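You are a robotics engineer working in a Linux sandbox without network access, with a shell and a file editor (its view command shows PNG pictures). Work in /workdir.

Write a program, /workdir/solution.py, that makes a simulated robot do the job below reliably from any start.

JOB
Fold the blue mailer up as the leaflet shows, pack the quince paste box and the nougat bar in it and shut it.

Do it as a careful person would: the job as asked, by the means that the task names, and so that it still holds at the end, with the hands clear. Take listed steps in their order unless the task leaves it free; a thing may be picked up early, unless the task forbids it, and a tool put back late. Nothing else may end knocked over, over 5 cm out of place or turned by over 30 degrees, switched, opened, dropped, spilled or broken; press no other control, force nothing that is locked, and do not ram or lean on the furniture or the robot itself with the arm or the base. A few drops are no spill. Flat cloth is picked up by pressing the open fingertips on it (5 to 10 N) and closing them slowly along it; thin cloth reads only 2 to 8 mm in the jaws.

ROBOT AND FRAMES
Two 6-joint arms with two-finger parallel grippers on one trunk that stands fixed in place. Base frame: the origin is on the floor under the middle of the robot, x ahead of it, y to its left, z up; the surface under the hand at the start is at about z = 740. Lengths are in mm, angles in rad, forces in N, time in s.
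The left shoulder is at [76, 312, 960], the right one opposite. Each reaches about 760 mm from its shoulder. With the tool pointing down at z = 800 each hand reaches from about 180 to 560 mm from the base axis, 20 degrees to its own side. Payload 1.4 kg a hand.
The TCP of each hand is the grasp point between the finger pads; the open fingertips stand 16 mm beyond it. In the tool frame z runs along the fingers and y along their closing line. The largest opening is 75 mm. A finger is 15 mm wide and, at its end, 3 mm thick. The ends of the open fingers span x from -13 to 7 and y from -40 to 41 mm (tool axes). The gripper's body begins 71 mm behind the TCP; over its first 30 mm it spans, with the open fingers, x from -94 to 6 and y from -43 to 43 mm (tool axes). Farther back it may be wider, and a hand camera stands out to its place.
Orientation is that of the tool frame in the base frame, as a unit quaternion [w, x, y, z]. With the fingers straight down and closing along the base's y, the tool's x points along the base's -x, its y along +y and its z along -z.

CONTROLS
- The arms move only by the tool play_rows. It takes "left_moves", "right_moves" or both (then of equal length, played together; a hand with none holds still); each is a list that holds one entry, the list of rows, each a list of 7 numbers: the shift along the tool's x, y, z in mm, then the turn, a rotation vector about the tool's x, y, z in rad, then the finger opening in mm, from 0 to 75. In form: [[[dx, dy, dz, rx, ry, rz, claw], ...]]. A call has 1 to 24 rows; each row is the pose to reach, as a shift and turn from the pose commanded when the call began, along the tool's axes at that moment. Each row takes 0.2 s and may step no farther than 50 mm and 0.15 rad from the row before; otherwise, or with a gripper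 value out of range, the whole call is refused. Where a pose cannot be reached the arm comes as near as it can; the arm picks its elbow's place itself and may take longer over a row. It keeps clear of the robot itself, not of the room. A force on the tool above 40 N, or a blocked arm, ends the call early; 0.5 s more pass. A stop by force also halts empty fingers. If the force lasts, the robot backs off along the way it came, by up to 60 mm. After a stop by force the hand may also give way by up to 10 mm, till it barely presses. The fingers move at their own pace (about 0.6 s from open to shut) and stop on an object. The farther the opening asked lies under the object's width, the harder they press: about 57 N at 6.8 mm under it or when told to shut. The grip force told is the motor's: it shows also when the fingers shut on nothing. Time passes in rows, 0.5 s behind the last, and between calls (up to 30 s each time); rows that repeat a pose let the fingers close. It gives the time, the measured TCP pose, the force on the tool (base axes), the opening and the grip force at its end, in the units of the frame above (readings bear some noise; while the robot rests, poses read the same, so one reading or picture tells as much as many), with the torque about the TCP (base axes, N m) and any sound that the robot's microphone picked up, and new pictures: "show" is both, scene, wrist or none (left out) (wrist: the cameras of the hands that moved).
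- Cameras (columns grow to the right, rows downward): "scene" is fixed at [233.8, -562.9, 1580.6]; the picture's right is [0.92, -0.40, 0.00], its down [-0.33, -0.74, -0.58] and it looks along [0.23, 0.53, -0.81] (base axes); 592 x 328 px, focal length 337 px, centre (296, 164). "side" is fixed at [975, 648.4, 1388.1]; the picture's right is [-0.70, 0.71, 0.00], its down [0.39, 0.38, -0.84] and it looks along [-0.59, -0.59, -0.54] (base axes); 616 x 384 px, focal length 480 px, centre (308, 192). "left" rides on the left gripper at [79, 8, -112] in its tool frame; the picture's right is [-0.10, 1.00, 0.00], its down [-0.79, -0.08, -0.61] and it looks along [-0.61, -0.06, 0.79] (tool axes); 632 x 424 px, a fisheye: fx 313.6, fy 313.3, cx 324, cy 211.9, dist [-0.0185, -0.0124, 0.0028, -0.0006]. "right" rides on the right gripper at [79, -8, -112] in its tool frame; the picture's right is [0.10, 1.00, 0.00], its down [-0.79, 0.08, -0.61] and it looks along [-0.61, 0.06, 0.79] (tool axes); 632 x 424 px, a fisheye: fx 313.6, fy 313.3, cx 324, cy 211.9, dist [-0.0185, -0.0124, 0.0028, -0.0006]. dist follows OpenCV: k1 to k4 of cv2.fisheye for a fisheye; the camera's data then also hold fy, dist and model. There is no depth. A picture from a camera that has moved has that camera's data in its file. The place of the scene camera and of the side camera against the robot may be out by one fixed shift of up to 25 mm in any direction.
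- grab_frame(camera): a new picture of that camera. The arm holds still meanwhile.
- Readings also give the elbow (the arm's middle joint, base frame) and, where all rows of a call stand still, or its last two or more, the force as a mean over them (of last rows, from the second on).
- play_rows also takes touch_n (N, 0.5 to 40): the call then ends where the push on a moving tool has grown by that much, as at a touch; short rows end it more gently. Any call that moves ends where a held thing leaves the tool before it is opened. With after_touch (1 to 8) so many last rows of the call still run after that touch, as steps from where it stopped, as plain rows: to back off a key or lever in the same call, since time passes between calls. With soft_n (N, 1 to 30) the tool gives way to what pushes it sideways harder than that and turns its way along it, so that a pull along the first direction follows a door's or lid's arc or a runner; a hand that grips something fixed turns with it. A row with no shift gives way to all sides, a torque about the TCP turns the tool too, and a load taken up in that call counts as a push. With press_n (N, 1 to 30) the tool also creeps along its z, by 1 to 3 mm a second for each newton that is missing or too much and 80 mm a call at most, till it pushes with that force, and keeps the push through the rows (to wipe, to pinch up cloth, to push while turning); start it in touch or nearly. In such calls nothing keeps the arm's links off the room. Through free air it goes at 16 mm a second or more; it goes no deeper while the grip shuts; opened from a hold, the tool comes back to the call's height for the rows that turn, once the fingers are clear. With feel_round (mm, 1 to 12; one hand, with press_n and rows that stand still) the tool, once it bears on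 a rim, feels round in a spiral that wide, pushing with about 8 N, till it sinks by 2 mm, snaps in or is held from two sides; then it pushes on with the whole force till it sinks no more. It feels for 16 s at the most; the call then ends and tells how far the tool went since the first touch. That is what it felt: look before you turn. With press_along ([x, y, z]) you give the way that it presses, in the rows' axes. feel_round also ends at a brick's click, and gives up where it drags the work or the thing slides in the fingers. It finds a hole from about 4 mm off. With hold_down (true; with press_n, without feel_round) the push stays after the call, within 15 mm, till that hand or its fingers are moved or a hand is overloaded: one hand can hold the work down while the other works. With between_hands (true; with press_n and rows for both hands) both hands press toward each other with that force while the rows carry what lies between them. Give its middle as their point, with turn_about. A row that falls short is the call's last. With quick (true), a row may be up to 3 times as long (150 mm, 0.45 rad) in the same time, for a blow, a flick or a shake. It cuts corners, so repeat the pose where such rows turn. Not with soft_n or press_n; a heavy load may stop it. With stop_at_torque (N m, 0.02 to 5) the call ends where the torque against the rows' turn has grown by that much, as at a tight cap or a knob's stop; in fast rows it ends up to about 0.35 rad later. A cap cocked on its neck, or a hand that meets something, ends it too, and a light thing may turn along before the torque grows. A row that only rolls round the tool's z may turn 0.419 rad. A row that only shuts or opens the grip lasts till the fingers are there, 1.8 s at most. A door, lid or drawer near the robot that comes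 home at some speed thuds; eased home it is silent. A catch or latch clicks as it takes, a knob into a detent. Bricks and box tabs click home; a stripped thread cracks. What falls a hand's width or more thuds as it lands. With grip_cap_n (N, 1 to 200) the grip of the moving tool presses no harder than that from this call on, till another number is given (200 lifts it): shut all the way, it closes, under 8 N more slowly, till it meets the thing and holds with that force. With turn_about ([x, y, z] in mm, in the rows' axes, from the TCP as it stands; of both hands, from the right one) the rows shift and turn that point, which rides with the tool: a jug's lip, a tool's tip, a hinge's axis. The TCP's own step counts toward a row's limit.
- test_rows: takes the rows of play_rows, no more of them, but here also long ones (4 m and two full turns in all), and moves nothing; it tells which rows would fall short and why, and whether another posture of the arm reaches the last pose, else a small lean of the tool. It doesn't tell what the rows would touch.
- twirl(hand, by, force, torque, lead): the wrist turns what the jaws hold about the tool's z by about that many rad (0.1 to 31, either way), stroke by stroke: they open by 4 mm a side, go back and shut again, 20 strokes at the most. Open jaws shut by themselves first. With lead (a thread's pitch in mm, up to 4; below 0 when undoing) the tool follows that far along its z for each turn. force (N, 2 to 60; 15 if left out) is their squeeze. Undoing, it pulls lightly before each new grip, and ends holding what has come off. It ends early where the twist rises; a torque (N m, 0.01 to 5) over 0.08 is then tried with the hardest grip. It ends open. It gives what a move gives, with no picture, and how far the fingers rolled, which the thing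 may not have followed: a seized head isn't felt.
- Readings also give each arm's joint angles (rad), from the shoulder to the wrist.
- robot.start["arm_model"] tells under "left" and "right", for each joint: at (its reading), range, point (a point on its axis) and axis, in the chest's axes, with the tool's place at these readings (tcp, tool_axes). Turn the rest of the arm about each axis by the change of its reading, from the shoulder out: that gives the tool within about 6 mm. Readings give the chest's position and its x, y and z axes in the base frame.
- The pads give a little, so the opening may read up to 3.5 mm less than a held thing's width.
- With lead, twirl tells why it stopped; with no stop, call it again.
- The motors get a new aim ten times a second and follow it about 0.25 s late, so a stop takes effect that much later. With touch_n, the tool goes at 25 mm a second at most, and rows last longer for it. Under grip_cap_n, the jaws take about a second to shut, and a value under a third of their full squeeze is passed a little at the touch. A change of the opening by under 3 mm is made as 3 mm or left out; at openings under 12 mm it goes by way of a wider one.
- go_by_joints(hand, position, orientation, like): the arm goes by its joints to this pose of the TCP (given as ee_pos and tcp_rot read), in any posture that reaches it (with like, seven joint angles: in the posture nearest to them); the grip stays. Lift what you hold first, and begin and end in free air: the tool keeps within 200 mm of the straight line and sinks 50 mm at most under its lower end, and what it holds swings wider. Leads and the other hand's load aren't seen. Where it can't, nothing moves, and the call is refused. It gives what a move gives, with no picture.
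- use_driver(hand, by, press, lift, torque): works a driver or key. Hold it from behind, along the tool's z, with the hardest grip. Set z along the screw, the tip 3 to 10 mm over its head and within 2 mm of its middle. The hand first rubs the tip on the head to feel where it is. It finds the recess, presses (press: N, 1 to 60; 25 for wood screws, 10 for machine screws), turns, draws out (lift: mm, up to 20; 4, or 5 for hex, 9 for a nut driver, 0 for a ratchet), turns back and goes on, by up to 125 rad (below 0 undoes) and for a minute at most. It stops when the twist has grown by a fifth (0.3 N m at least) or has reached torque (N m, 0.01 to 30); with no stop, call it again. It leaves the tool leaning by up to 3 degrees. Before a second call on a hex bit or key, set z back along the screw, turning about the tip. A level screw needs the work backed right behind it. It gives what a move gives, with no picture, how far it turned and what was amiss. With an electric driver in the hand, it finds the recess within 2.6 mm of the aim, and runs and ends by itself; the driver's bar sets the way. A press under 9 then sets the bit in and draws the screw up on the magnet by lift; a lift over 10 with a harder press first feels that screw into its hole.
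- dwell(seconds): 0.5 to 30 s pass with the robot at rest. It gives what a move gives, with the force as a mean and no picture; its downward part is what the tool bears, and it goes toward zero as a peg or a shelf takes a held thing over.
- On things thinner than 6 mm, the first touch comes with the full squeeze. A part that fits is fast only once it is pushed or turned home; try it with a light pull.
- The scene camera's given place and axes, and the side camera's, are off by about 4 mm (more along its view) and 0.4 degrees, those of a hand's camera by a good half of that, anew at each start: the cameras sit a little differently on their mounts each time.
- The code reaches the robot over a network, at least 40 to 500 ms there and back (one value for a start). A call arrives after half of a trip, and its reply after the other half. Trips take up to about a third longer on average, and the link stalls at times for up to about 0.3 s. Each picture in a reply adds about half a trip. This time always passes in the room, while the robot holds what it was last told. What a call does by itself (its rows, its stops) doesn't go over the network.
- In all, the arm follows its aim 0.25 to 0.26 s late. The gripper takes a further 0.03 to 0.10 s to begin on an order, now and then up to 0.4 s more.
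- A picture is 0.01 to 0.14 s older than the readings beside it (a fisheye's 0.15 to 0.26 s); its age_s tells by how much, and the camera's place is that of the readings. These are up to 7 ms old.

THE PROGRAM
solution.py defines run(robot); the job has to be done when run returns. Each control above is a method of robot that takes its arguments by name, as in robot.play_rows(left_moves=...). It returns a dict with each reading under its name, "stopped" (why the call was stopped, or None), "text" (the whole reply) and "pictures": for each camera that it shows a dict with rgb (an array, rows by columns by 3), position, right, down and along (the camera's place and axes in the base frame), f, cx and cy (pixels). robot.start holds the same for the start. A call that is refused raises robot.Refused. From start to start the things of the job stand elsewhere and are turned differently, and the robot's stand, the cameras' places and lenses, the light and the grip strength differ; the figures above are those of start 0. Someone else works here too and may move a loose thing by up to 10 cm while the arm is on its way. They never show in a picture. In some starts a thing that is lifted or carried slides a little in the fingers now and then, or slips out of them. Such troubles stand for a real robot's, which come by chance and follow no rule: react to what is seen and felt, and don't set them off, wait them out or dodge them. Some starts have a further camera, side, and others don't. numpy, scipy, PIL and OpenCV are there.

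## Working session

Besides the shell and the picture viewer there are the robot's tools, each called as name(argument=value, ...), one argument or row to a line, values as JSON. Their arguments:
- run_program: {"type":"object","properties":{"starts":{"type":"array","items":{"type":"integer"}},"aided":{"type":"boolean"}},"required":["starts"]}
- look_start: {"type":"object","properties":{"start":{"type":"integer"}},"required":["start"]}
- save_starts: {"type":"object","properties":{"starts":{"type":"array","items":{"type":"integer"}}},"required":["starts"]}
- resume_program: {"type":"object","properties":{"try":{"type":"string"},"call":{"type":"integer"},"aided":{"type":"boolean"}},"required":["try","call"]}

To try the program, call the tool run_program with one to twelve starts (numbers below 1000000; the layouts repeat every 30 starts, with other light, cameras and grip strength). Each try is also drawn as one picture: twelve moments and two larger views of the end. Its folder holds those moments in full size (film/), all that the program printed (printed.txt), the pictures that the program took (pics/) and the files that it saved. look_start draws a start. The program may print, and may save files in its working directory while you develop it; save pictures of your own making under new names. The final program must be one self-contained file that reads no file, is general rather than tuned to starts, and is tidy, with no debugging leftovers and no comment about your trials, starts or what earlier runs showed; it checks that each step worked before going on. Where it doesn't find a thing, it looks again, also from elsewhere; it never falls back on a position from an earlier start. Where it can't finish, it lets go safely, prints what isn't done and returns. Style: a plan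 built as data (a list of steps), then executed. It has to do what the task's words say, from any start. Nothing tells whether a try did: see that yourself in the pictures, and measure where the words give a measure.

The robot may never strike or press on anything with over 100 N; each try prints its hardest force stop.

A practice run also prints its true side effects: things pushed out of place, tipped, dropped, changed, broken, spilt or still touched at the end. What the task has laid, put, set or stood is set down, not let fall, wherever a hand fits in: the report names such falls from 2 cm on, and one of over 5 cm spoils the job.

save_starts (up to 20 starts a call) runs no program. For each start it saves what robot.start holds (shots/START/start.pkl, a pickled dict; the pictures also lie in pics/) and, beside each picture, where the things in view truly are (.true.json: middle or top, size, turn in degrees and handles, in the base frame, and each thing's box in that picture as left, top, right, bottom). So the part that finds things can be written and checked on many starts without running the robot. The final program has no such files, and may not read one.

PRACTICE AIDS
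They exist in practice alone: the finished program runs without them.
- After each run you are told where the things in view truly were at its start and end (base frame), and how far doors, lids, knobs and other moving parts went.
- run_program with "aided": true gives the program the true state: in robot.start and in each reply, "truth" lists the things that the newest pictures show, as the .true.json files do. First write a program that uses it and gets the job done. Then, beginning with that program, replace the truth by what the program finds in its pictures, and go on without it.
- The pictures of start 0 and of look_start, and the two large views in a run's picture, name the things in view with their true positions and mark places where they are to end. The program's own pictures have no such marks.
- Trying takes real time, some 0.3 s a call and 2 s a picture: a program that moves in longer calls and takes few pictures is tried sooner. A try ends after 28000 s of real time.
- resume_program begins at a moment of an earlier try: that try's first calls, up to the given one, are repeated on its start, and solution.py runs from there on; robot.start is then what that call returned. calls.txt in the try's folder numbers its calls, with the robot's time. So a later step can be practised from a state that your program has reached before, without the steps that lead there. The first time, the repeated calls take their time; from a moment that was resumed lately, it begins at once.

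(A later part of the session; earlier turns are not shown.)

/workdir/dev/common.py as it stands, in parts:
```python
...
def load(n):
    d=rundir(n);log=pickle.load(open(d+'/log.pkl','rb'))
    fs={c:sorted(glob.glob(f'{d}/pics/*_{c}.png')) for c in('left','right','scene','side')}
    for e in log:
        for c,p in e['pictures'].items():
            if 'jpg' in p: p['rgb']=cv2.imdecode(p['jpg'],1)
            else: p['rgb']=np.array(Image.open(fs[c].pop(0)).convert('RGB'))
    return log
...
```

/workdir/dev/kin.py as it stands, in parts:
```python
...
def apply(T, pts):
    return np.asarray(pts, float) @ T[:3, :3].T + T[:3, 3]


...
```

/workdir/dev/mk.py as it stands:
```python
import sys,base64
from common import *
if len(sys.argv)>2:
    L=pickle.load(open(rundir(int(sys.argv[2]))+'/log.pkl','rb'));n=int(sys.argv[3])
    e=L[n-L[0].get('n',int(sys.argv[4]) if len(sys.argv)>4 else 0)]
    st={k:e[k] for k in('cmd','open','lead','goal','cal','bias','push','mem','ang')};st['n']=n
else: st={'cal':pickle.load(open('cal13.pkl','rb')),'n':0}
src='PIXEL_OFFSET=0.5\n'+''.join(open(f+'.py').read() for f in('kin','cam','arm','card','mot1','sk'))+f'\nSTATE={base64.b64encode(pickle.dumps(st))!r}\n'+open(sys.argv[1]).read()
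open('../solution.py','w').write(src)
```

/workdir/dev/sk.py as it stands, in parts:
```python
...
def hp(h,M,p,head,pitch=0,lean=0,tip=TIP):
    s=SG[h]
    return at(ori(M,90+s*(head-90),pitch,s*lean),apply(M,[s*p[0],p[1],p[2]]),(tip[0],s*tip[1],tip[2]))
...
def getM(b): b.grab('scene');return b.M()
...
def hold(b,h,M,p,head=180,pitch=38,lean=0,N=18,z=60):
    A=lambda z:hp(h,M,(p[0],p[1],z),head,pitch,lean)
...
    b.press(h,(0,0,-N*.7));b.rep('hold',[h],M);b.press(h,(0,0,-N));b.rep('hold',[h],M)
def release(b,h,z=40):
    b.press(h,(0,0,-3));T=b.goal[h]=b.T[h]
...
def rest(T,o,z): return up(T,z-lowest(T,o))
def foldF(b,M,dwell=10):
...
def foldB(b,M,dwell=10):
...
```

```bash
cd /workdir/dev && cat sk.py geo.py show.py common.py
```

```text
SG={'right':1,'left':-1};TIP=(7,0,15.5)
def hp(h,M,p,head,pitch=0,lean=0,tip=TIP):
    s=SG[h]
    return at(ori(M,90+s*(head-90),pitch,s*lean),apply(M,[s*p[0],p[1],p[2]]),(tip[0],s*tip[1],tip[2]))
def hv(h,M,*v): return M[:3,:3]@[SG[h]*v[0],v[1],v[2]]
def up(T,z): return pose(None,[0,0,z])@T
def getM(b): b.grab('scene');return b.M()
def tipM(b,h,M,C=TIP): return apply(inv(M)@b.T[h],(C[0],SG[h]*C[1],C[2]))
def pry(b,h,name,head,p,out,width,pitch=30,cap=14,N=20,top=36):
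    M=getM(b)
    s=-np.sign(np.cross([np.cos(rad(head)),np.sin(rad(head)),0],out)[2])
    o=min(75,width+15);mid=np.array(p,float)+np.array(out)*(width/2-2)
    A=lambda z:hp(h,M,mid+[0,0,z],head,pitch,s*np.degrees(2.4/o))
    b.move(h,[dict(T=A(60),o=o),A(20),dict(T=A(7),step=3)],hold=2,grip_cap_n=200);b.settle(h)
    b.move(h,[dict(T=A(1.5),step=2),dict(F=(0,0,-N),n=4)],hold=1)
    b.move(h,dict(F=(0,0,-N),o=0),F=(0,0,-N),hold=6,grip_cap_n=cap)
    w=b.last[h+'_opening'];C=(7,s*w/2,15.5);c=tipM(b,h,M,C)*[SG[h],1,1]
    b.move(h,[hp(h,M,c,head,pitch,-s*a,C) for a in np.linspace(0,top,int(top/3))],F=(0,0,-N),show='wrist');b.rep(f'pry {name} w{w} {c} {b.last[h+"_finger_force"]}',[h],M)
    b.move(h,[dict(T=b.goal[h],F=(0,0,0),o=75,n=4),up(b.goal[h],30),A(90)],grip_cap_n=200,show='both');b.rep('done')
    return b.ang[name]>5
def hold(b,h,M,p,head=180,pitch=38,lean=0,N=18,z=60):
    A=lambda z:hp(h,M,(p[0],p[1],z),head,pitch,lean)
    b.move(h,[dict(T=A(z),o=0),A(18),dict(T=A(3),step=3),dict(F=(0,0,-5),n=2)],hold=1)
    b.press(h,(0,0,-N*.7));b.rep('hold',[h],M);b.press(h,(0,0,-N));b.rep('hold',[h],M)
def release(b,h,z=40):
    b.press(h,(0,0,-3));T=b.goal[h]=b.T[h]
    b.move(h,[dict(T=T,F=(0,0,0)),dict(T=up(T,10),step=4),dict(T=up(T,z),step=25)])
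def park(b,h,M,z=150): b.move(h,hp(h,M,(230,-60,z),130,30))
def lowest(T,o): return apply(T,[[x,s*(o/2+t),15.5] for x in(-4,7) for s in(1,-1) for t in(0,3)])[:,2].min()-740
def rest(T,o,z): return up(T,z-lowest(T,o))
def foldF(b,M,dwell=10):
    h='right';o=26;C=(1,o/2,15.5);x=65
    def W(a,lean,o,back=0,pitch=25,r=40): return hp(h,M,(x,-59-r*np.cos(rad(a))-back*np.sin(rad(a)),1.5+r*np.sin(rad(a))-back*np.cos(rad(a))),180,pitch,-lean,(1,o/2,15.5))
    def FF(a,ft,fr=0): c,s=np.cos(rad(a)),np.sin(rad(a));return hv(h,M,0,fr*c+ft*s,-fr*s+ft*c)
    A=lambda y,z:rest(hp(h,M,(x,y,0),180,10,-38,C),o,z)
    b.move(h,[dict(T=A(-140,50),o=o),A(-135,20),dict(T=A(-128,8),step=3)],hold=2,grip_cap_n=200);say(tipM(b,h,M,C),lowest(b.T[h],o))
    b.move(h,dict(T=A(-114,3.5),step=3),hold=1,show='wrist');b.rep(f'in {tipM(b,h,M,C)}',[h],M)
    for a,lean,r,back,fr in[(20,38,53,9,1),(35,38,50,6,1),(55,36,42,2,0)]:
        b.move(h,W(a,lean,o,back,a/2.2,r),step=4,F=FF(a,3.5,fr));b.rep(f'a{a} {tipM(b,h,M,C)}',[h],M)
    b.move(h,[dict(T=W(55,35,3,1.5),o=3,n=3),dict(o=0,F=(0,0,0),n=4)],F=FF(55,3),grip_cap_n=30,show='wrist');b.rep('pinch',[h],M)
    last=55
    for a in(75,100,126):
        b.move(h,[W(u,90-u,3,1.5,min(38,u/2.2)) for u in np.linspace(last,a,6)[1:]],show='wrist');last=a;b.rep(f'a{a}',[h],M)
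    b.move(h,dict(T=W(130,-30,20,1.5,38,46),o=20,n=4),F=FF(130,4),grip_cap_n=200);b.rep('open',[h],M)
    b.move(h,W(143,-30,20,1.5,38,50),step=3,F=FF(140,5),show='both');b.rep('end',[h],M)
    b.take(b.r.dwell(seconds=dwell))
    b.move(h,[W(a,l,20,1.5,30,50) for a,l in[(125,-20),(110,-10),(90,5),(70,15)]],step=8,show='wrist');b.rep('back')
    b.move(h,up(b.goal[h],50),show='both');b.rep('off')
def foldB(b,M,dwell=10):
    h='right';o=30;C=(1,-o/2,15.5)
    A=lambda x,z:rest(hp(h,M,(x,196,0),90,28,54,C),o,z)
    b.move(h,[dict(T=hp(h,M,(220,0,130),110,30,20),o=o),A(190,70),A(160,20),dict(T=A(147,8),step=3)],hold=2,grip_cap_n=200);say(tipM(b,h,M,C),lowest(b.T[h],o))
    b.move(h,dict(T=A(130,2.5),step=3),hold=1,show='wrist');b.rep(f'in {tipM(b,h,M,C)}',[h],M)
    def W(a,x=108,o=9):
        phi=np.interp(a,[0,10,30,60,90],[-28,-28,-15,20,45]);w=np.interp(a,[0,30,60,115],[35,25,15,0])
        W=M@panel_poses({'B':a,'L':min(a,4),'rW':w})['rW']
        return at(ori(W,90,-phi,90),apply(W,[x,198,0]),(1,-o/2,15.5))
    def FF(a,ft,fr=0): c,s=np.cos(rad(a)),np.sin(rad(a));return hv(h,M,0,-fr*c-ft*s,-fr*s+ft*c)
    b.move(h,[W(0,122,o),W(2,112,o),dict(T=W(4),o=9,n=3)],step=3,hold=1,show='wrist',F=hv(h,M,-1,0,1));b.rep('slot',[h],M)
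    last=4
    for a in(20,45,75,106):
        b.move(h,[dict(T=W(u),F=FF(u,1.5)) for u in np.linspace(last,a,6)[1:]],show='wrist');last=a;b.rep(f'a{a}',[h],M)
    b.move(h,[dict(T=W(106,108,3),o=0,n=4),dict(F=(0,0,-6),n=3)],F=FF(106,1.5),grip_cap_n=15,show='both');b.rep('pinch',[h],M)
    release(b,'left',15);b.move('left',pose(None,hv('left',M,170,0,40))@b.goal['left'],show='scene');b.rep('left out',[h],M)
    for a in(120,132,141):
        b.move(h,[dict(T=W(u,108,3),F=(0,0,1.8/np.cos(rad(u)))) for u in np.linspace(last,a,4)[1:]],show='both');last=a;b.rep(f'a{a}',[h],M)
    b.take(b.r.dwell(seconds=dwell))
    b.move(h,[dict(T=W(u,108,3),F=(0,0,-2.5)) for u in np.linspace(last,82,12)[1:]],show='both');b.rep('back',[h],M)
    b.move(h,[dict(o=40,n=3),b.goal[h]@pose(None,[0,0,-80])],show='both');b.rep('off')
from common import *
exec(open('/workdir/dev/card.py').read())
from scipy.spatial import cKDTree, ConvexHull
rad=np.radians;DOWN=np.diag([-1.0,1,-1])
def ori(M,head,pitch=0,lean=0): return M[:3,:3]@rz(rad(head))@rx(rad(lean))@ry(-rad(pitch))@DOWN
def at(R,p,tip=(0,0,16)): return pose(R,np.asarray(p,float)-R@np.asarray(tip,float))
MC=pose(rz(-np.pi/2),[420,0,740]);I4=pose()
def box(x0,x1,y0,y1,z0,z1): return np.array([[x,y,z] for x in(x0,x1) for y in(y0,y1) for z in(z0,z1)],float)
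def cyl(a,b,r,n=10):
    a=np.array(a,float);b=np.array(b,float);d=unit(b-a);u=unit(np.cross(d,[.3,.5,.8]));v=np.cross(d,u)
    return np.array([p+r*(np.cos(t)*u+np.sin(t)*v) for p in(a,b) for t in np.arange(n)*2*np.pi/n])
SEC=[(15.5,-4,3),(0,-22,6),(-20,-45,12),(-37,-70,17),(-48,-95,20),(-71,-95,20)]
def hand_parts(h,o):
    P=[]
    for s in(1,-1):
        for (z0,x0,t0),(z1,x1,t1) in zip(SEC,SEC[1:]):
            P.append((('f+' if s>0 else 'f-')+('tip' if z0>10 else ''),np.array([[x,s*(o/2+y),z] for z,xa,t in((z0,x0,t0),(z1,x1,t1)) for x in(xa,7) for y in(0,t)],float)))
    P+=[('body',box(-94,6,-43,43,-101,-71)),('motor',cyl([-44,0,-101],[-44,0,-200],33)),('cam',box(62,100,-25,25,-140,-98)),('stalk',cyl([-20,0,-130],[79,0,-130],8))]
    return P
def surf(V,step=4):
    H=ConvexHull(V,qhull_options='QJ');out=[]
    for t in H.simplices:
        a,b,c=V[t];n=int(max(np.linalg.norm(a-b),np.linalg.norm(a-c),np.linalg.norm(b-c))/step)+1
        i,j=np.meshgrid(np.arange(n+1),np.arange(n+1));k=i+j<=n
        out.append(a+np.outer(i[k]/n,b-a)+np.outer(j[k]/n,c-a))
    p=np.vstack(out);return p[np.unique(np.round(p/step*1.5),axis=0,return_index=True)[1]]
_c={}
def hand_pts(o):
    o=round(o)
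    if o not in _c:
        d={}
        for n,V in hand_parts('right',o): d.setdefault(n,[]).append(np.vstack([V,surf(V,2.5 if n[0]=='f' else 5)]))
        _c[o]={n:np.vstack(v) for n,v in d.items()}
    return _c[o]
def arm_parts(h,T):
    q,mg=ik(h,T);P,A,_=chain(h,q)
    return q,mg,[('upper',cyl(P[1],P[2],38)),('elbow',cyl(P[2]-A[2]*50,P[2]+A[2]*50,45)),('fore',cyl(P[2]+unit(np.cross(P[3]-P[2],A[2]))*45,P[3],33)),('w3',cyl(P[3]-A[3]*45,P[3]+A[3]*45,33)),('w4',cyl(P[4]-A[4]*75,P[4]+A[4]*30,31))]
def poly_dist(p,poly):
    poly=np.array(poly,float);a=poly;b=np.roll(poly,-1,0);d=b-a
    w=p[:,None,:2]-a;t=np.clip((w*d).sum(-1)/(d*d).sum(-1),0,1);e=np.linalg.norm(w-t[...,None]*d,axis=-1).min(1)
    ins=(((a[:,1]>p[:,1:2])!=(b[:,1]>p[:,1:2]))&(p[:,:1]<a[:,0]+d[:,0]*(p[:,1:2]-a[:,1])/np.where(d[:,1]==0,1e-9,d[:,1]))).sum(1)%2==1
    return np.where(ins,-e,e)
def check(hands,folds,M=MC,lim=6,tag=''):
    """hands: {h:(T in base frame,o)}"""
    PP=panel_poses(folds);s=tag;allp={}
    for h,(T,o) in hands.items():
        q,mg,ap=arm_parts(h,T);pts={n:apply(T,p) for n,p in hand_pts(o).items()};pts.update({n:surf(V,12) for n,V in ap})
        s+=f' {h[0].upper()} q{np.degrees(q).round().astype(int).tolist()} m{np.degrees(mg):.0f}'
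        for n,p in pts.items():
            if p[:,2].min()-740<lim*(1 if n[0]=='f' and n!='fore' else 3): s+=f' {n}/table:{p[:,2].min()-740:.0f}'
            if n!='upper':
                d=np.linalg.norm(np.maximum(0,np.maximum([-80,-400,800]-p,p-[160,400,860])),axis=1).min()
                if d<25: s+=f' {n}/PLATFORM:{d:.0f}'
            for k,(_,_,_,poly) in PANELS.items():
                l=apply(inv(M@PP[k]),p);near=abs(l[:,2]-1.5)<lim+1.5
                if near.any():
                    e=poly_dist(l[near],poly);d=np.hypot(np.maximum(e,0),np.maximum(abs(l[near,2]-1.5)-1.5,0))
                    if d.min()<lim: s+=f' {n}/{k}:'+(f'{d.min():.0f}' if d.min()>0 else f'X{-e[d==0].min():.0f}')
        d=cKDTree(np.vstack([pts['fore'],pts['w3'],pts['upper']])).query(pts['cam'])[0].min()
        if d<20: s+=f' cam/ARM:{d:.0f}'
        allp[h]=np.vstack([p[::3] for p in pts.values()])
    if len(allp)==2: s+=f' || {cKDTree(allp["left"]).query(allp["right"])[0].min():.0f}'
    print(s)
def draw(hands,folds,M=MC,views=((-90,0),(0,0),(-60,35)),size=330,span=520):
    PP=panel_poses(folds);tris=[]
    for k,(_,_,_,poly) in PANELS.items():
        V=apply(PP[k],[(x,y,1.5) for x,y in poly]);c=V.mean(0)
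        tris+=[(np.array([c,a,b]),(70,130,220) if k[-1] not in'eW' else (70,190,220)) for a,b in zip(V,np.roll(V,-1,0))]
    for h,(T,o) in hands.items():
        for n,V in [(n,apply(T,V)) for n,V in hand_parts(h,o)]+arm_parts(h,T)[2]:
            V=apply(inv(M),V);tris+=[(V[t],(200,90,80) if h=='right' else (90,180,90)) for t in ConvexHull(V,qhull_options='QJ').simplices]
    ims=[]
    for az,el in views:
        e=rz(rad(az))@ry(-rad(el));im=np.full((size,size,3),255,np.uint8);zb=np.full((size,size),-1e9)
        for t,col in tris:
            n=np.cross(t[1]-t[0],t[2]-t[0]);ln=np.linalg.norm(n)
            if ln<1e-6: continue
            p=(t-[0,0,110])@e;u=np.c_[p[:,1],-p[:,2]]*size/span+size/2
            A=np.c_[u,np.ones(3)];m=np.zeros((size,size),np.uint8);cv2.fillConvexPoly(m,np.round(u*16).astype(np.int32),1,shift=4);yy,xx=np.nonzero(m)
            z=np.clip(np.c_[xx,yy,xx*0+1]@np.linalg.lstsq(A,p[:,0],rcond=1e-4)[0],p[:,0].min(),p[:,0].max());k=z>zb[yy,xx]
            zb[yy[k],xx[k]]=z[k];im[yy[k],xx[k]]=np.array(col)*(.5+.5*abs(n@unit([.3,-.5,.8]))/ln)
        ims.append(im)
    return ims
# show.py run cols scale [cam[:from-to]]... [crop=l,t,r,b]  -> prints out.txt with -p
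from common import *
a=[x for x in sys.argv[1:] if x!='-p'];n=int(a[0])
if '-p' in sys.argv: print(open(rundir(n)+'/out.txt').read())
if len(a)>1:
    L=load(n);L=[dict(pictures={})]*L[0].get('n',0)+L;ims=[];crop=None
    for sp in a[3:]:
        if sp.startswith('crop='): crop=list(map(int,sp[5:].split(','))) if sp[5:] else None;continue
        c,_,r=sp.partition(':');idx=[]
        for part in (r or f'1-{len(L)}').split(','):
            lo,_,hi=part.partition('-');idx+=range(int(lo),min(len(L),int(hi or lo)+1))
        for i in idx:
            if c in L[i]['pictures']:
                im=L[i]['pictures'][c]['rgb']
                if c in SIDE: im=im[::-1,::-1]
                if crop: im=im[crop[1]:crop[3],crop[0]:crop[2]]
                im=cv2.resize(im,None,fx=float(a[2]),fy=float(a[2]),interpolation=cv2.INTER_CUBIC if float(a[2])>1 else cv2.INTER_AREA)
                im=((im/255.)**.7*255).astype(np.uint8)
                cv2.putText(im,f'{i}{c[:2]}',(2,14),0,.5,(255,0,0),2);ims.append(im)
    tile(ims,int(a[1]))
import sys,glob,json,pickle,os
from PIL import Image
PIXEL_OFFSET=0.5
for f in ('kin','cam','arm'): exec(open(f'/workdir/dev/{f}.py').read())
np.set_printoptions(precision=2,suppress=True,linewidth=170)
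TP=json.load(open('/workdir/dev/true_pose.json'))
def truepose(s): x,y,a=TP[s%30];return pose(rz(a),[x,y,740.0])
def rundir(n): return sorted(glob.glob('/workdir/runs/*'))[n] if n<0 else glob.glob(f'/workdir/runs/{n:03d}_*')[0]
def load(n):
    d=rundir(n);log=pickle.load(open(d+'/log.pkl','rb'))
    fs={c:sorted(glob.glob(f'{d}/pics/*_{c}.png')) for c in('left','right','scene','side')}
    for e in log:
        for c,p in e['pictures'].items():
            if 'jpg' in p: p['rgb']=cv2.imdecode(p['jpg'],1)
            else: p['rgb']=np.array(Image.open(fs[c].pop(0)).convert('RGB'))
    return log
def rect(v,M,z=3,x0=-250,x1=250,y0=-140,y1=310,k=2):
    X,Y=np.meshgrid(np.arange(x0*k,x1*k)/k,np.arange(y1*k,y0*k,-1)/k)
    uv=v.project(apply(M,np.stack([X,Y,X*0+z],-1))).astype(np.float32)
    return cv2.remap(v.rgb,uv[...,0],uv[...,1],cv2.INTER_CUBIC)
def tile(ims,cols,out='/workdir/dev/m.png',scale=1):
    h=max(i.shape[0] for i in ims);w=max(i.shape[1] for i in ims)
    W=np.zeros((h*((len(ims)+cols-1)//cols),w*cols,3),np.uint8)
    for i,im in enumerate(ims): W[i//cols*h:i//cols*h+im.shape[0],i%cols*w:i%cols*w+im.shape[1]]=im
    if scale!=1: W=cv2.resize(W,None,fx=scale,fy=scale,interpolation=cv2.INTER_AREA if scale<1 else cv2.INTER_CUBIC)
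    Image.fromarray(W).save(out)
```

View /workdir/start0/pics/000_scene.png

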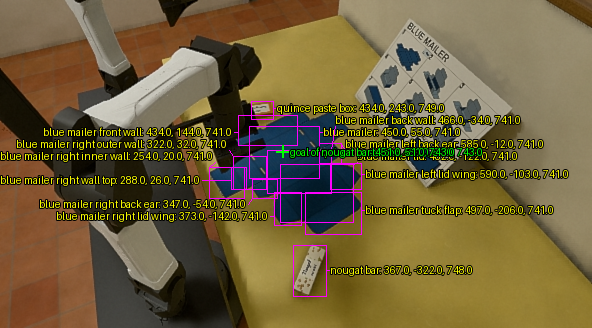

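View /workdir/dev/leaf.png

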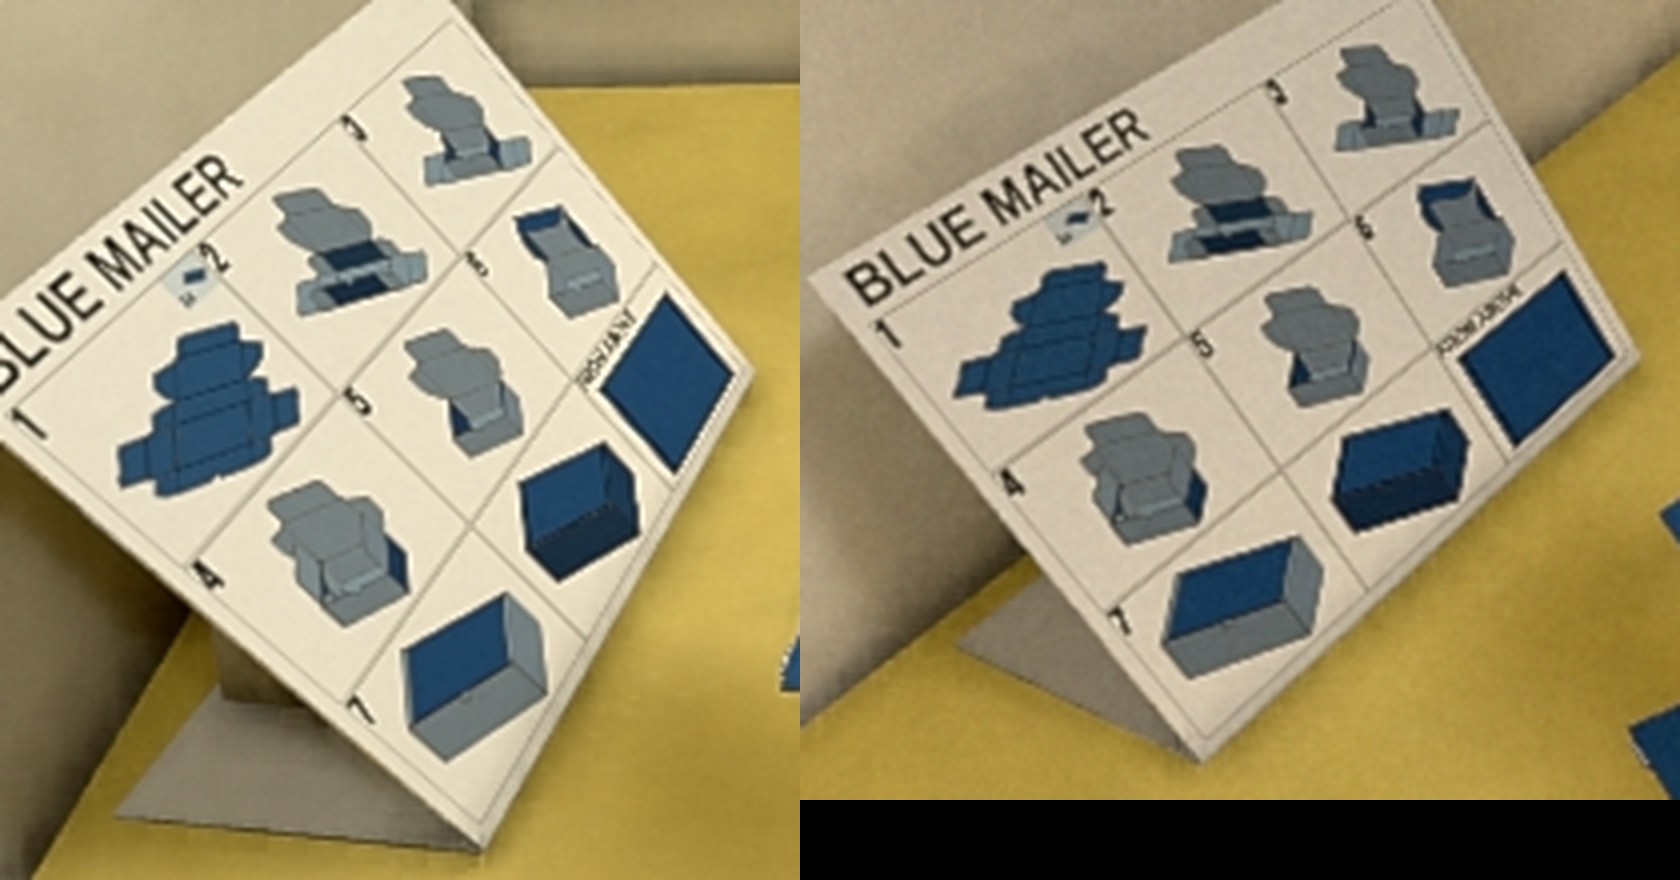

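```bash
cd /workdir/dev && cat e12.py e11.py g2.py; cat ../runs/021_start13/out.txt; ls ../runs/021_start13; cat ../shots/13/pics/*scene*.true.json | python3 -c "
import json,sys
d=json.load(sys.stdin)
d=d if isinstance(d,list) else d.get('things',d)
for t in d[:8]: print(t)
"
```

```text
def exp(b):
    M=getM(b)
    hold(b,'left',M,(60,0),N=27,lean=-8)
    foldF(b,M)
    foldB(b,getM(b))
def exp(b):
    b.grab('scene');M=b.M();h='right';I=pose()
    P=lambda *p:apply(M,p);V=lambda *p:M[:3,:3]@p
    TIP=(7,0,15.5)
    def pry(name,head,p,out,width,pitch=30,cap=10,N=15,top=36,steps=False):
        nonlocal M
        b.grab('scene');M=b.M();say('PRY',name,pitch,cap,N,steps)
        s=np.sign(np.cross([np.cos(rad(head)),np.sin(rad(head)),0],out)[2])*-1   # +1: edge on the right of head
        R=ori(M,head,pitch,s*1.8);o=min(75,width+14);mid=np.array(p,float)+np.array(out)*(width/2-2)
        b.move(h,[dict(T=at(R,P(*mid)+[0,0,50],TIP),o=o),at(R,P(*mid)+[0,0,15],TIP),dict(T=at(R,P(*mid)+[0,0,7],TIP),step=3)],hold=2,grip_cap_n=200);b.settle(h)
        b.move(h,[dict(T=at(R,P(*mid)+[0,0,1.5],TIP),step=2),dict(F=(0,0,-N),n=4)],hold=1)
        b.move(h,dict(F=(0,0,-N),o=0),F=(0,0,-N),hold=6,grip_cap_n=cap,show='wrist');b.rep('shut',[h],M)
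        w=b.last[h+'_opening'];C=(7,s*w/2,15.5);c=apply(b.T[h],C)
        for a in range(4,top+1,4):
            kw=dict(grip_cap_n=200,o=w-(1 if a<14 else 4)) if steps else {}
            b.move(h,at(ori(M,head,pitch,-s*a),c,C),F=(0,0,-N),step=4,show='wrist',**kw)
            say(b.n,a,'ang',b.ang[name],'grip',b.last[h+"_finger_force"],'o',b.last[h+'_opening'],'pivot',apply(inv(M)@b.T[h],(7,s*b.last[h+'_opening']/2,15.5)),b.F[h]@M[:3,:3])
            if b.ang[name]<a/3: break
        b.move(h,[dict(T=b.goal[h],F=(0,0,0),o=75,n=4),at(R,P(*mid)+[0,0,60],TIP)],grip_cap_n=200,show='both');b.rep('done')
        return b.ang[name]>3
    for kw in[dict(cap=10),dict(cap=14,N=20),dict(cap=6,steps=True),dict(cap=10,pitch=0,top=24)]:
        if pry('F',180,(40,-59,0),(0,-1,0),62.5,**kw): break
    for kw in[dict(cap=6,steps=True),dict(cap=10),dict(cap=10,pitch=0,top=24)]:
        if pry('rT',90,(161.3,0,0),(1,0,0),67.3,**kw): break
from geo import *
M=pose(rz(-np.pi/2),[445,0,740])
for a in(0,10,20,30,45,60,75,90,106,125,141):
    out=[]
    for w in(35,20,5):
      r=[]
      for phi in range(-40,61,10):
        W=M@panel_poses({'B':a,'L':min(a,4),'rW':w})['rW']
        T=at(ori(W,90,-phi,90),apply(W,[108 if a else 122,188,1.5]),(1,0,15.5));q,mg=ik('right',T);mg=min(mg,ik('right',pose(None,[-45,0,0])@T)[1])
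        hp=hand_pts(8);z=min(apply(T,hp[k])[:,2].min() for k in('cam','body','motor'))-740
        if mg>rad(12) and z>20+min(a,15): r.append(phi)
      out.append(f'w{w}:{r[:1]+r[-1:]}')
    print(a,*out)
for cx in(400,420):
  M=pose(rz(-np.pi/2),[cx,0,740])
  for p,l in[(0,38),(10,38),(10,33),(-10,38)]: check({'right':(at(ori(M,180,p,-l),apply(M,[65,-130,10]),(1,13,15.5)),26)},{'F':14},M,tag=f'{cx} {p} {l}',lim=1)
52 hold l[-62.9  -9.9   1. ] e[ 0.1  2.2 -5.9] F[ 4.4  2.1 18.6] o0 | 437 -14 741 -87 0 lT0.8 lI20 F14 rI19 rT0.9 rW10
[  65.5 -129.3   10.1] 7.484800704366194
54 in [  65.6 -115.3    4.7] r[  64.5 -104.8   12.3] e[ 0.6 -1.2 -1.6] F[ 0.4 -1.3  1.4] o26 | 437 -14 741 -87 0 lT0.8 lI20 F14 rI19 rT0.9 rW10
55 a20 [  61.5 -107.3   17.6] r[ 60.6 -97.   25.6] e[-3.4  4.4  6.7] F[-0.1 -3.6 -1.5] o26 | 437 -14 741 -87 0 lT0.8 lI20 F25 rI19 rT0.9 rW10
56 a35 [  60.9 -100.6   29.5] r[ 59.9 -90.3  37.6] e[-4.   2.7  4.5] F[-2.1 -1.7 -2.9] o26 | 437 -14 741 -87 0 lT0.8 lI20 F38 rI19 rT0.9 rW10
57 a55 [ 64.4 -86.9  35. ] r[ 63.3 -76.3  42.5] e[-0.6 -2.2  0.2] F[-1.7 -1.9 -4.6] o26 | 442 -13 741 -84 0 lT0.8 lI20 F45 rI19 rT0.9 rW10
58 pinch r[ 63.8 -77.7  38.1] e[-0.1  4.2  3.9] F[ 0.6 -1.7  2.8] o3 | 443 -12 741 -84 0 lT0.8 lI20 F52 rI19 rT0.8 rW10
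59 a75 r[ 61.  -64.4  46. ] e[-2.9  5.   5.8] F[ 0.7 -2.8  3.6] o3 | 443 -12 741 -84 0 lT0.8 lI20 F71 rI19 rT0.8 rW10
60 a100 r[ 58.7 -44.1  48.7] e[-5.2  7.9  7.6] F[-0.4 -1.2  3.2] o3 | 443 -12 741 -84 0 lT0.8 lI20 F96 rI19 rT0.8 rW10
LIMIT right [ 17.7  72.1  46.3  89.9  44.4 -68.6]
61 a126 r[ 57.4 -30.5  46.7] e[-6.5  4.9 12.7] F[-0.7 -4.6  5.2] o5 | 443 -12 741 -83 0 lfe-43 lT0.8 lI20 F113 rI19 rT0.8 rW10
62 open r[ 60.5 -29.4  37. ] e[-3.4 -7.6  4.1] F[-0.9 -2.3  1.8] o20 | 444 -12 741 -83 0 lfe-27 lT0.8 lI20 F108 rI19 rT0.8 rW10
63 end r[ 60.6 -12.5  34.3] e[-3.3 -1.3  6.3] F[-0.  -7.   5.6] o20 | 449 -8 741 -79 0 lfe-30 lT0.8 lI20 F114 rI19 rT0.8 rW10
65 back | 449 -8 741 -79 0 lfe-18 lT0.8 lI20 F73 rI19 rT0.8 rW10
66 off | 448 -8 741 -79 0 lfe-18 lT0.8 lI20 F74 rI19 rT0.8 rW10
LIMIT right [ 3.8 93.5 13.8 40.  39.7 28.7]
[144.7 172.3  25.7] 21.43700381333292
LIMIT right [ 5.4 94.2 13.8 37.7 40.7 30.8]
70 in [129.5 173.9  18.4] r[120.8 174.7  30.6] e[ -0.5 -22.4  11.9] F[-0.1 -2.   0.8] o30 | 448 -8 741 -79 0 lfe-18 lT0.8 lI20 F74 rI19 rT0.8 rW7
71 slot r[ 94.6 196.1  50.8] e[-8.3 -0.2 20.1] F[-0.8  2.4 -1. ] o9 | 448 -8 741 -79 0 lfe-18 lT0.8 lI20 F74 rI19 rT0.8 rW10
72 a20 r[101.8 179.9  70.5] e[-2.1 -3.6  4.6] F[ 0.6  1.8 -0.9] o9 | 448 -8 741 -79 0 lfe-18 lT0.8 lI20 F74 rI19 rT0.8 rW10
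LIMIT right [  4.7  86.5  13.8  58.1  16.4 -20.2]
73 a45 r[102.6 123.7 119.1] e[ -2.6 -23.    8.5] F[ 0.9  3.  -1.6] o9 | 448 -8 741 -79 0 lfe-18 lT0.8 lI20 F73 rI19 rT0.8 rW10
LIMIT right [  8.3  76.2  13.8  92.5  33.9 -71.4]
74 a75 r[101.9  60.6 139.6] e[ -4.2 -22.7   0.8] F[-0.7  0.6 -0.5] o9 | 448 -8 741 -79 0 lfe-18 lT0.8 lI20 F73 rI18 rT0.8 rW10
75 a106 r[105.1  -5.2 126.7] e[ -1.7 -17.1  -5.8] F[ 0.6  2.1 -0.3] o9 | 448 -8 741 -79 0 lfe-18 lT0.8 lI20 F73 rI18 rT0.8 rW10
76 pinch r[109.5  -5.8 110.8] e[  2.6 -20.5 -22.7] F[-0.3 -1.4  0.3] o0 | 448 -8 741 -79 0 lfe-18 lT0.8 lI20 F73 rI18 rT0.8 rW10
78 left out r[110.1  -5.7 110.5] e[  3.2 -20.4 -23. ] F[-0.1 -0.1  0.7] o0 | 445 -5 742 -78 0 lfe-15 lT0.8 lI20 F69 rI18 rT0.8 rW10
79 a120 r[112.2 -36.7  97.8] e[  5.3 -21.5 -21.5] F[-0.2  1.7 -0.6] o0 | 445 -5 742 -78 0 lfe-15 lT0.8 lI20 F69 rI18 rT0.8 rW10
80 a132 r[113.2 -59.8  74.5] e[  6.2 -21.7 -26.8] F[ 0.5 -0.   0.6] o0 | 445 -5 742 -78 0 lfe-15 lT0.8 lI20 F69 rI18 rT0.8 rW10
81 a141 r[108.4 -69.2  64.4] e[  1.5 -16.7 -20.5] F[0.8 0.1 0.4] o0 | 445 -5 742 -78 0 lfe-15 lT0.8 lI20 F67 rfe-0.5 rI18 rT0.8 rW10
83 back r[113.5  68.8 130.1] e[  6.7  -1.2 -10.3] F[-0.9 -3.2 -0.2] o0 | 445 -5 742 -78 0 lfe-15 lT0.8 lI20 F67 rfe-0.5 rI18 rT0.8 rW10
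LIMIT right [  2.6  69.3  13.8 104.2  39.1 -85.3]
RuntimeError: 84 right row 6 (row 6: joint 4 at its end (1 is at the shoulder); short by 12.0 mm and 0.017 rad) [345, 425, 418, 315, 302, 262]
calls.txt
film
film.png
log.pkl
out.txt
pics
printed.txt
solution.py
{'name': 'blue mailer', 'centre': [440.0, -37.0, 741.0], 'size': [196.0, 118.0, 3.0], 'yaw': -93.0, 'tilt': 0, 'foot_top_z': [740.0, 743.0], 'box': [253, 164, 316, 235]}
{'name': 'quince paste box', 'centre': [431.0, 290.0, 749.0], 'size': [100.0, 55.0, 19.0], 'yaw': 40.0, 'tilt': 0, 'foot_top_z': [740.0, 759.0], 'box': [230, 98, 263, 128]}
{'name': 'blue mailer inside', 'top': [444.0, -37.0, 743.0], 'size': [152.0, 91.0], 'yaw': -93.0}
{'name': 'nougat bar', 'centre': [467.0, -312.0, 748.0], 'size': [120.0, 40.0, 17.0], 'yaw': 39.0, 'tilt': 0, 'foot_top_z': [740.0, 757.0], 'box': [312, 261, 352, 315]}
{'name': 'blue mailer left front ear', 'centre': [357.0, 89.0, 741.0], 'handles': [[362.0, 110.0, 741.0]], 'moves': 'turns', 'axis': [1.0, -0.05, 0.0], 'pivot': [354.0, 63.0, 741.0], 'now': -0.0, 'shut_open': [90.0, 0.0], 'box': [230, 160, 252, 179]}
{'name': 'blue mailer left wall top', 'centre': [449.0, 128.0, 741.0], 'moves': 'turns', 'axis': [1.0, -0.05, 0.0], 'pivot': [449.0, 124.0, 741.0], 'now': 0.0, 'shut_open': [90.0, 0.0], 'box': [249, 146, 286, 156]}
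{'name': 'blue mailer left outer wall', 'centre': [447.0, 93.0, 741.0], 'moves': 'turns', 'axis': [1.0, -0.05, 0.0], 'pivot': [445.0, 61.0, 741.0], 'now': -0.0, 'shut_open': [90.0, 0.0], 'box': [248, 147, 294, 173]}
{'name': 'blue mailer left inner wall', 'centre': [451.0, 162.0, 741.0], 'handles': [[452.0, 185.0, 741.0]], 'moves': 'turns', 'axis': [1.0, -0.05, 0.0], 'pivot': [449.0, 131.0, 741.0], 'now': 0.0, 'shut_open': [90.0, 0.0], 'box': [245, 131, 286, 155]}
```

```bash
cd /workdir/dev && python3 - <<'E'
s=open('sk.py').read()
s=s.replace("A=lambda x,z:rest(hp(h,M,(x,196,0),90,28,54,C),o,z)","A=lambda x,z:rest(hp(h,M,(x,188,0),90,25,54,C),o,z)")
s=s.replace("phi=np.interp(a,[0,10,30,60,90],[-28,-28,-15,20,45]);w=np.interp(a,[0,30,60,115],[35,25,15,0])","phi=np.interp(a,[0,10,30,45,60,90,125],[-25,-12,0,5,15,35,45]);w=np.interp(a,[0,45,75,90,125,141],[35,35,20,20,5,0])")
s=s.replace("apply(W,[x,198,0])","apply(W,[x,188,0])")
open('sk.py','w').write(s)
E
cat > e12.py <<'E'
def exp(b):
    M=getM(b)
    hold(b,'left',M,(60,28),N=27,lean=-8)
    foldF(b,M)
    release(b,'left',25)
    M=getM(b)
    hold(b,'left',M,(50,-15),N=22,lean=-10,z=25)
    foldB(b,M)
E
python3 mk.py e12.py 20 48
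```

```text
(no output)
```

resume_program(
  try="020_start13",
  call=48,
  aided=true,
)

```text
start 13: the program ran to its end; ended at 238 s after 43 calls; force stops 0; side effects: none; picture: runs/022_start13/film.png
truly, at the start (base frame, mm): blue mailer middle [440.0, -37.0, 741.0], turned -93.0 degrees; quince paste box middle [431.0, 290.0, 749.0], turned 40.0 degrees; blue mailer inside top [444.0, -37.0, 743.0], turned -93.0 degrees; nougat bar middle [467.0, -312.0, 748.0], turned 39.0 degrees; blue mailer left front ear middle [357.0, 89.0, 741.0], turned to -0.0 degrees (shut 90.0, open 0.0); blue mailer left wall top middle [449.0, 128.0, 741.0], turned to 0.0 degrees (shut 90.0, open 0.0); blue mailer left outer wall middle [447.0, 93.0, 741.0], turned to -0.0 degrees (shut 90.0, open 0.0); blue mailer left inner wall middle [451.0, 162.0, 741.0], turned to 0.0 degrees (shut 90.0, open 0.0); blue mailer front wall middle [350.0, -32.0, 741.0], turned to 0.0 degrees (shut 90.0, open 0.0); blue mailer left back ear middle [535.0, 79.0, 741.0], turned to 0.0 degrees (shut 90.0, open 0.0); blue mailer right front ear middle [344.0, -153.0, 741.0], turned to -0.0 degrees (shut 90.0, open 0.0); blue mailer back wall middle [530.0, -42.0, 741.0], turned to -0.0 degrees (shut 90.0, open 0.0); blue mailer right outer wall middle [433.0, -167.0, 741.0], turned to -0.0 degrees (shut 90.0, open 0.0); blue mailer left lid wing middle [626.0, 63.0, 741.0], turned to 0.0 degrees (shut 90.0, open 0.0); blue mailer right inner wall middle [429.0, -236.0, 741.0], turned to 0.0 degrees (shut 90.0, open 0.0); blue mailer right wall top middle [431.0, -201.0, 741.0], turned to 0.0 degrees (shut 90.0, open 0.0)
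truly, at the end (base frame, mm): blue mailer middle [446.0, -17.0, 741.0], turned -82.0 degrees; quince paste box middle [431.0, 290.0, 749.0], turned 40.0 degrees; blue mailer inside top [450.0, -17.0, 743.0], turned -82.0 degrees; nougat bar middle [467.0, -312.0, 748.0], turned 39.0 degrees; blue mailer left inner wall middle [420.0, 178.0, 752.0], turned to 19.6 degrees (shut 90.0, open 0.0); blue mailer left wall top middle [425.0, 146.0, 742.0], turned to 0.8 degrees (shut 90.0, open 0.0); blue mailer left outer wall middle [429.0, 112.0, 742.0], turned to 0.0 degrees (shut 90.0, open 0.0); blue mailer left front ear middle [359.0, 93.0, 769.0], turned to 0.0 degrees (shut 90.0, open 0.0); blue mailer left back ear middle [519.0, 115.0, 742.0], turned to 0.0 degrees (shut 90.0, open 0.0); blue mailer right inner wall middle [472.0, -213.0, 752.0], turned to 18.6 degrees (shut 90.0, open 0.0); blue mailer right wall top middle [468.0, -181.0, 742.0], turned to 0.8 degrees (shut 90.0, open 0.0); blue mailer right outer wall middle [463.0, -146.0, 742.0], turned to 0.0 degrees (shut 90.0, open 0.0); blue mailer right front ear middle [390.0, -147.0, 768.0], turned to -1.5 degrees (shut 90.0, open 0.0); blue mailer right back ear middle [550.0, -126.0, 742.0], turned to 0.1 degrees (shut 90.0, open 0.0); blue mailer front wall middle [374.0, -27.0, 770.0], turned to 64.6 degrees (shut 90.0, open 0.0); blue mailer right lid wing middle [639.0, -103.0, 745.0], turned to 8.6 degrees (shut 90.0, open 0.0)
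truly, parts that move: blue mailer left front ear turns from 90 (shut) to 0 (open) degrees: -0 at the start, -0 to -0 on the way, 0 at the end; blue mailer left wall top turns from 90 (shut) to 0 (open) degrees: 0 at the start, 0 to 0.8 on the way, 0.8 at the end; blue mailer left outer wall turns from 90 (shut) to 0 (open) degrees: -0 at the start, -0 to -0 on the way, 0 at the end; blue mailer left inner wall turns from 90 (shut) to 0 (open) degrees: 0 at the start, 0 to 19.6 on the way, 19.6 at the end; blue mailer front wall turns from 90 (shut) to 0 (open) degrees: 0 at the start, 0 to 129.6 on the way, 64.6 at the end; blue mailer left back ear turns from 90 (shut) to 0 (open) degrees: 0 at the start, 0 to 0 on the way, 0 at the end; blue mailer right front ear turns from 90 (shut) to 0 (open) degrees: -0 at the start, -1.5 to -0 on the way, -1.5 at the end; blue mailer back wall turns from 90 (shut) to 0 (open) degrees: -0 at the start, -0 to -0 on the way, 0 at the end
```

```bash
cd /workdir/dev && python3 show.py -1 4 0.6 scene -p
```

```text
52 hold l[-60.2  22.6   3.1] e[-4.2 -1.4 -2.8] F[-0.9  0.5 17.2] o0 | 437 -14 741 -87 0 lT0.8 lI20 F14 rI19 rT0.9 rW10
53 hold l[-62.6  17.2  -3.6] e[-2.3 -5.3 -6.7] F[-0.4 -0.6 25.4] o0 | 437 -14 741 -87 0 lT0.8 lI20 F14 rI19 rT0.9 rW10
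[  63.5 -130.     8.9] 6.221040617277595
55 in [  64.6 -115.3    4.8] r[  63.5 -104.8   12.5] e[-0.4 -1.3 -1.4] F[ 0.6 -0.4  0.1] o26 | 437 -14 741 -87 0 lT0.8 lI20 F14 rI19 rT0.9 rW10
56 a20 [  61.8 -107.8   17.5] r[ 60.9 -97.5  25.4] e[-3.   3.9  6.5] F[ 0.3 -2.4 -1.9] o26 | 437 -14 741 -87 0 lT0.8 lI20 F24 rI19 rT0.9 rW10
57 a35 [  61.6 -100.3   29.6] r[ 60.6 -90.1  37.7] e[-3.3  3.   4.6] F[-2.3 -1.2 -3.5] o26 | 437 -14 741 -87 0 lT0.8 lI20 F38 rI19 rT0.9 rW10
58 a55 [ 70.2 -86.7  32.9] r[ 69.1 -76.1  40.4] e[ 5.2 -1.9 -2. ] F[ 2.  -2.7 -2.1] o26 | 445 -17 741 -83 0 lT0.8 lI20 F41 rI19 rT0.9 rW10
59 pinch r[ 68.  -76.1  38.3] e[4.1 5.8 4. ] F[ 1.  -0.4  2.5] o3 | 445 -17 741 -83 0 lT0.8 lI20 F51 rI19 rT0.9 rW10
60 a75 r[ 65.8 -61.9  45.7] e[1.9 7.5 5.4] F[ 2.6 -4.4  5. ] o3 | 445 -17 741 -83 0 lT0.8 lI20 F70 rI19 rT0.9 rW10
61 a100 r[ 62.8 -41.5  48.4] e[-1.1 10.5  7.3] F[ 0.8 -1.7  4.7] o3 | 445 -17 741 -83 0 lT0.8 lI20 F95 rI19 rT0.9 rW10
LIMIT [ 17.7  72.1  46.3  89.9  44.4 -68.6]
62 a126 r[ 61.3 -22.9  43.4] e[-2.6 12.5  9.3] F[ 0.5 -0.2  3.9] o3 | 445 -17 741 -83 0 lT0.8 lI20 F120 rI19 rT0.9 rW10
63 open r[ 62.  -17.6  33. ] e[-1.9  4.2  0.2] F[-1.5  0.4  2. ] o20 | 445 -17 741 -83 0 lT0.8 lI20 F118 rI19 rT0.9 rW10
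64 end r[ 61.9 -10.9  28.9] e[-2.   0.3  0.9] F[-0.9 -6.3  4. ] o20 | 445 -17 741 -83 0 lT0.8 lI20 F129 rI19 rT0.9 rW10
66 back | 445 -17 741 -83 0 lT0.8 lI20 F65 rI19 rT0.9 rW10
67 off | 445 -17 741 -83 0 lT0.8 lI20 F65 rI19 rT0.9 rW10
72 hold l[-46.4 -21.5   3.8] e[-2.8 -1.8 -2.1] F[-0.  -0.1 14.3] o0 | 446 -17 741 -83 0 lT0.8 lI20 F65 rI19 rT0.9 rW10
73 hold l[-48.8 -24.4   0.8] e[-2.4 -2.9 -3. ] F[ 0.6  0.  20.4] o0 | 446 -17 741 -83 0 lT0.8 lI20 F65 rI19 rT0.9 rW10
LIMIT [-2.6 86.3 13.8 54.5 37.5 21.8]
[147.2 181.4  27.1] 23.03716979862645
LIMIT [ 1.9 93.3 13.8 42.5 39.8 28.1]
76 in [141.5 183.2  14.8] r[132.6 184.3  26.9] e[11.5 -4.8  8.4] F[ 0.2 -3.3  0.7] o30 | 446 -17 741 -82 0 lT0.8 lI20 F65 rI19 rT0.8 rW0.9
LIMIT [ 3.5 93.7 13.8 40.4 40.5 30.3]
77 slot r[ 95.9 188.6  49.3] e[-6.5  2.3 19.8] F[ 0.6 -1.   0.3] o10 | 446 -17 741 -82 0 lT0.8 lI20 F65 rI19 rT0.8 rW9
LIMIT [ 4.7 91.2 13.8 46.6 35.3 17.1]
78 a20 r[ 99.9 164.3  79.9] e[-2.3 -9.4 16.6] F[-0.1 -1.1 -0.6] o10 | 446 -17 741 -82 0 lT0.8 lI20 F65 rI19 rT0.8 rW9
LIMIT [ 4.9 87.4 13.8 50.5 33.8  5.3]
79 a45 r[ 98.  125.7 109.3] e[ -4.  -11.1   3.4] F[ 0.6  2.6 -0.7] o10 | 446 -17 741 -82 0 lT0.8 lI20 F65 rI19 rT0.8 rW9
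80 a75 r[100.5  66.8 130.1] e[ -4.3 -11.7   0.4] F[1.2 2.4 0.8] o10 | 446 -17 741 -82 0 lT0.8 lI20 F65 rI19 rT0.8 rW9
81 a106 r[104.2  -6.3 113.3] e[ -1.6 -18.2  -8.7] F[ 0.3  1.5 -1.2] o10 | 446 -17 741 -82 0 lT0.8 lI20 F65 rI19 rT0.8 rW9
82 pinch r[112.   -4.7  96.9] e[  5.5 -19.4 -26.1] F[ 0.4 -0.6  0.2] o0 | 446 -17 741 -82 0 lT0.8 lI20 F65 rI19 rT0.8 rW9
85 left out r[112.4  -4.6  96.7] e[  5.9 -19.3 -26.3] F[-0.3 -0.1  0.8] o0 | 446 -17 741 -82 0 lT0.8 lI20 F65 rI19 rT0.8 rW9
86 a120 r[112.  -33.6  87.1] e[  5.2 -22.  -22.6] F[ 0.4  1.5 -0.5] o0 | 446 -17 741 -82 0 lT0.8 lI20 F65 rI19 rT0.8 rW9
87 a132 r[110.7 -53.3  68.6] e[  3.8 -21.7 -25.1] F[1.3 0.2 1.7] o0 | 446 -17 741 -82 0 lT0.8 lI20 F65 rI19 rT0.8 rW9
88 a141 r[109.3 -65.1  52.9] e[  2.4 -20.8 -26.3] F[ 0.2 -0.4  0.9] o0 | 446 -17 741 -82 0 lT0.8 lI20 F65 rfe-1.5 rI19 rT0.8 rW9
90 back r[112.6  62.2 119.1] e[  6.8  -3.3 -11.8] F[ 0.  -1.3 -0.1] o0 | 446 -17 741 -82 0 lT0.8 lI20 F65 rfe-1.5 rI19 rT0.8 rW9
91 off | 446 -17 741 -82 0 lT0.8 lI20 F65 rfe-1.5 rI19 rT0.8 rW9
```

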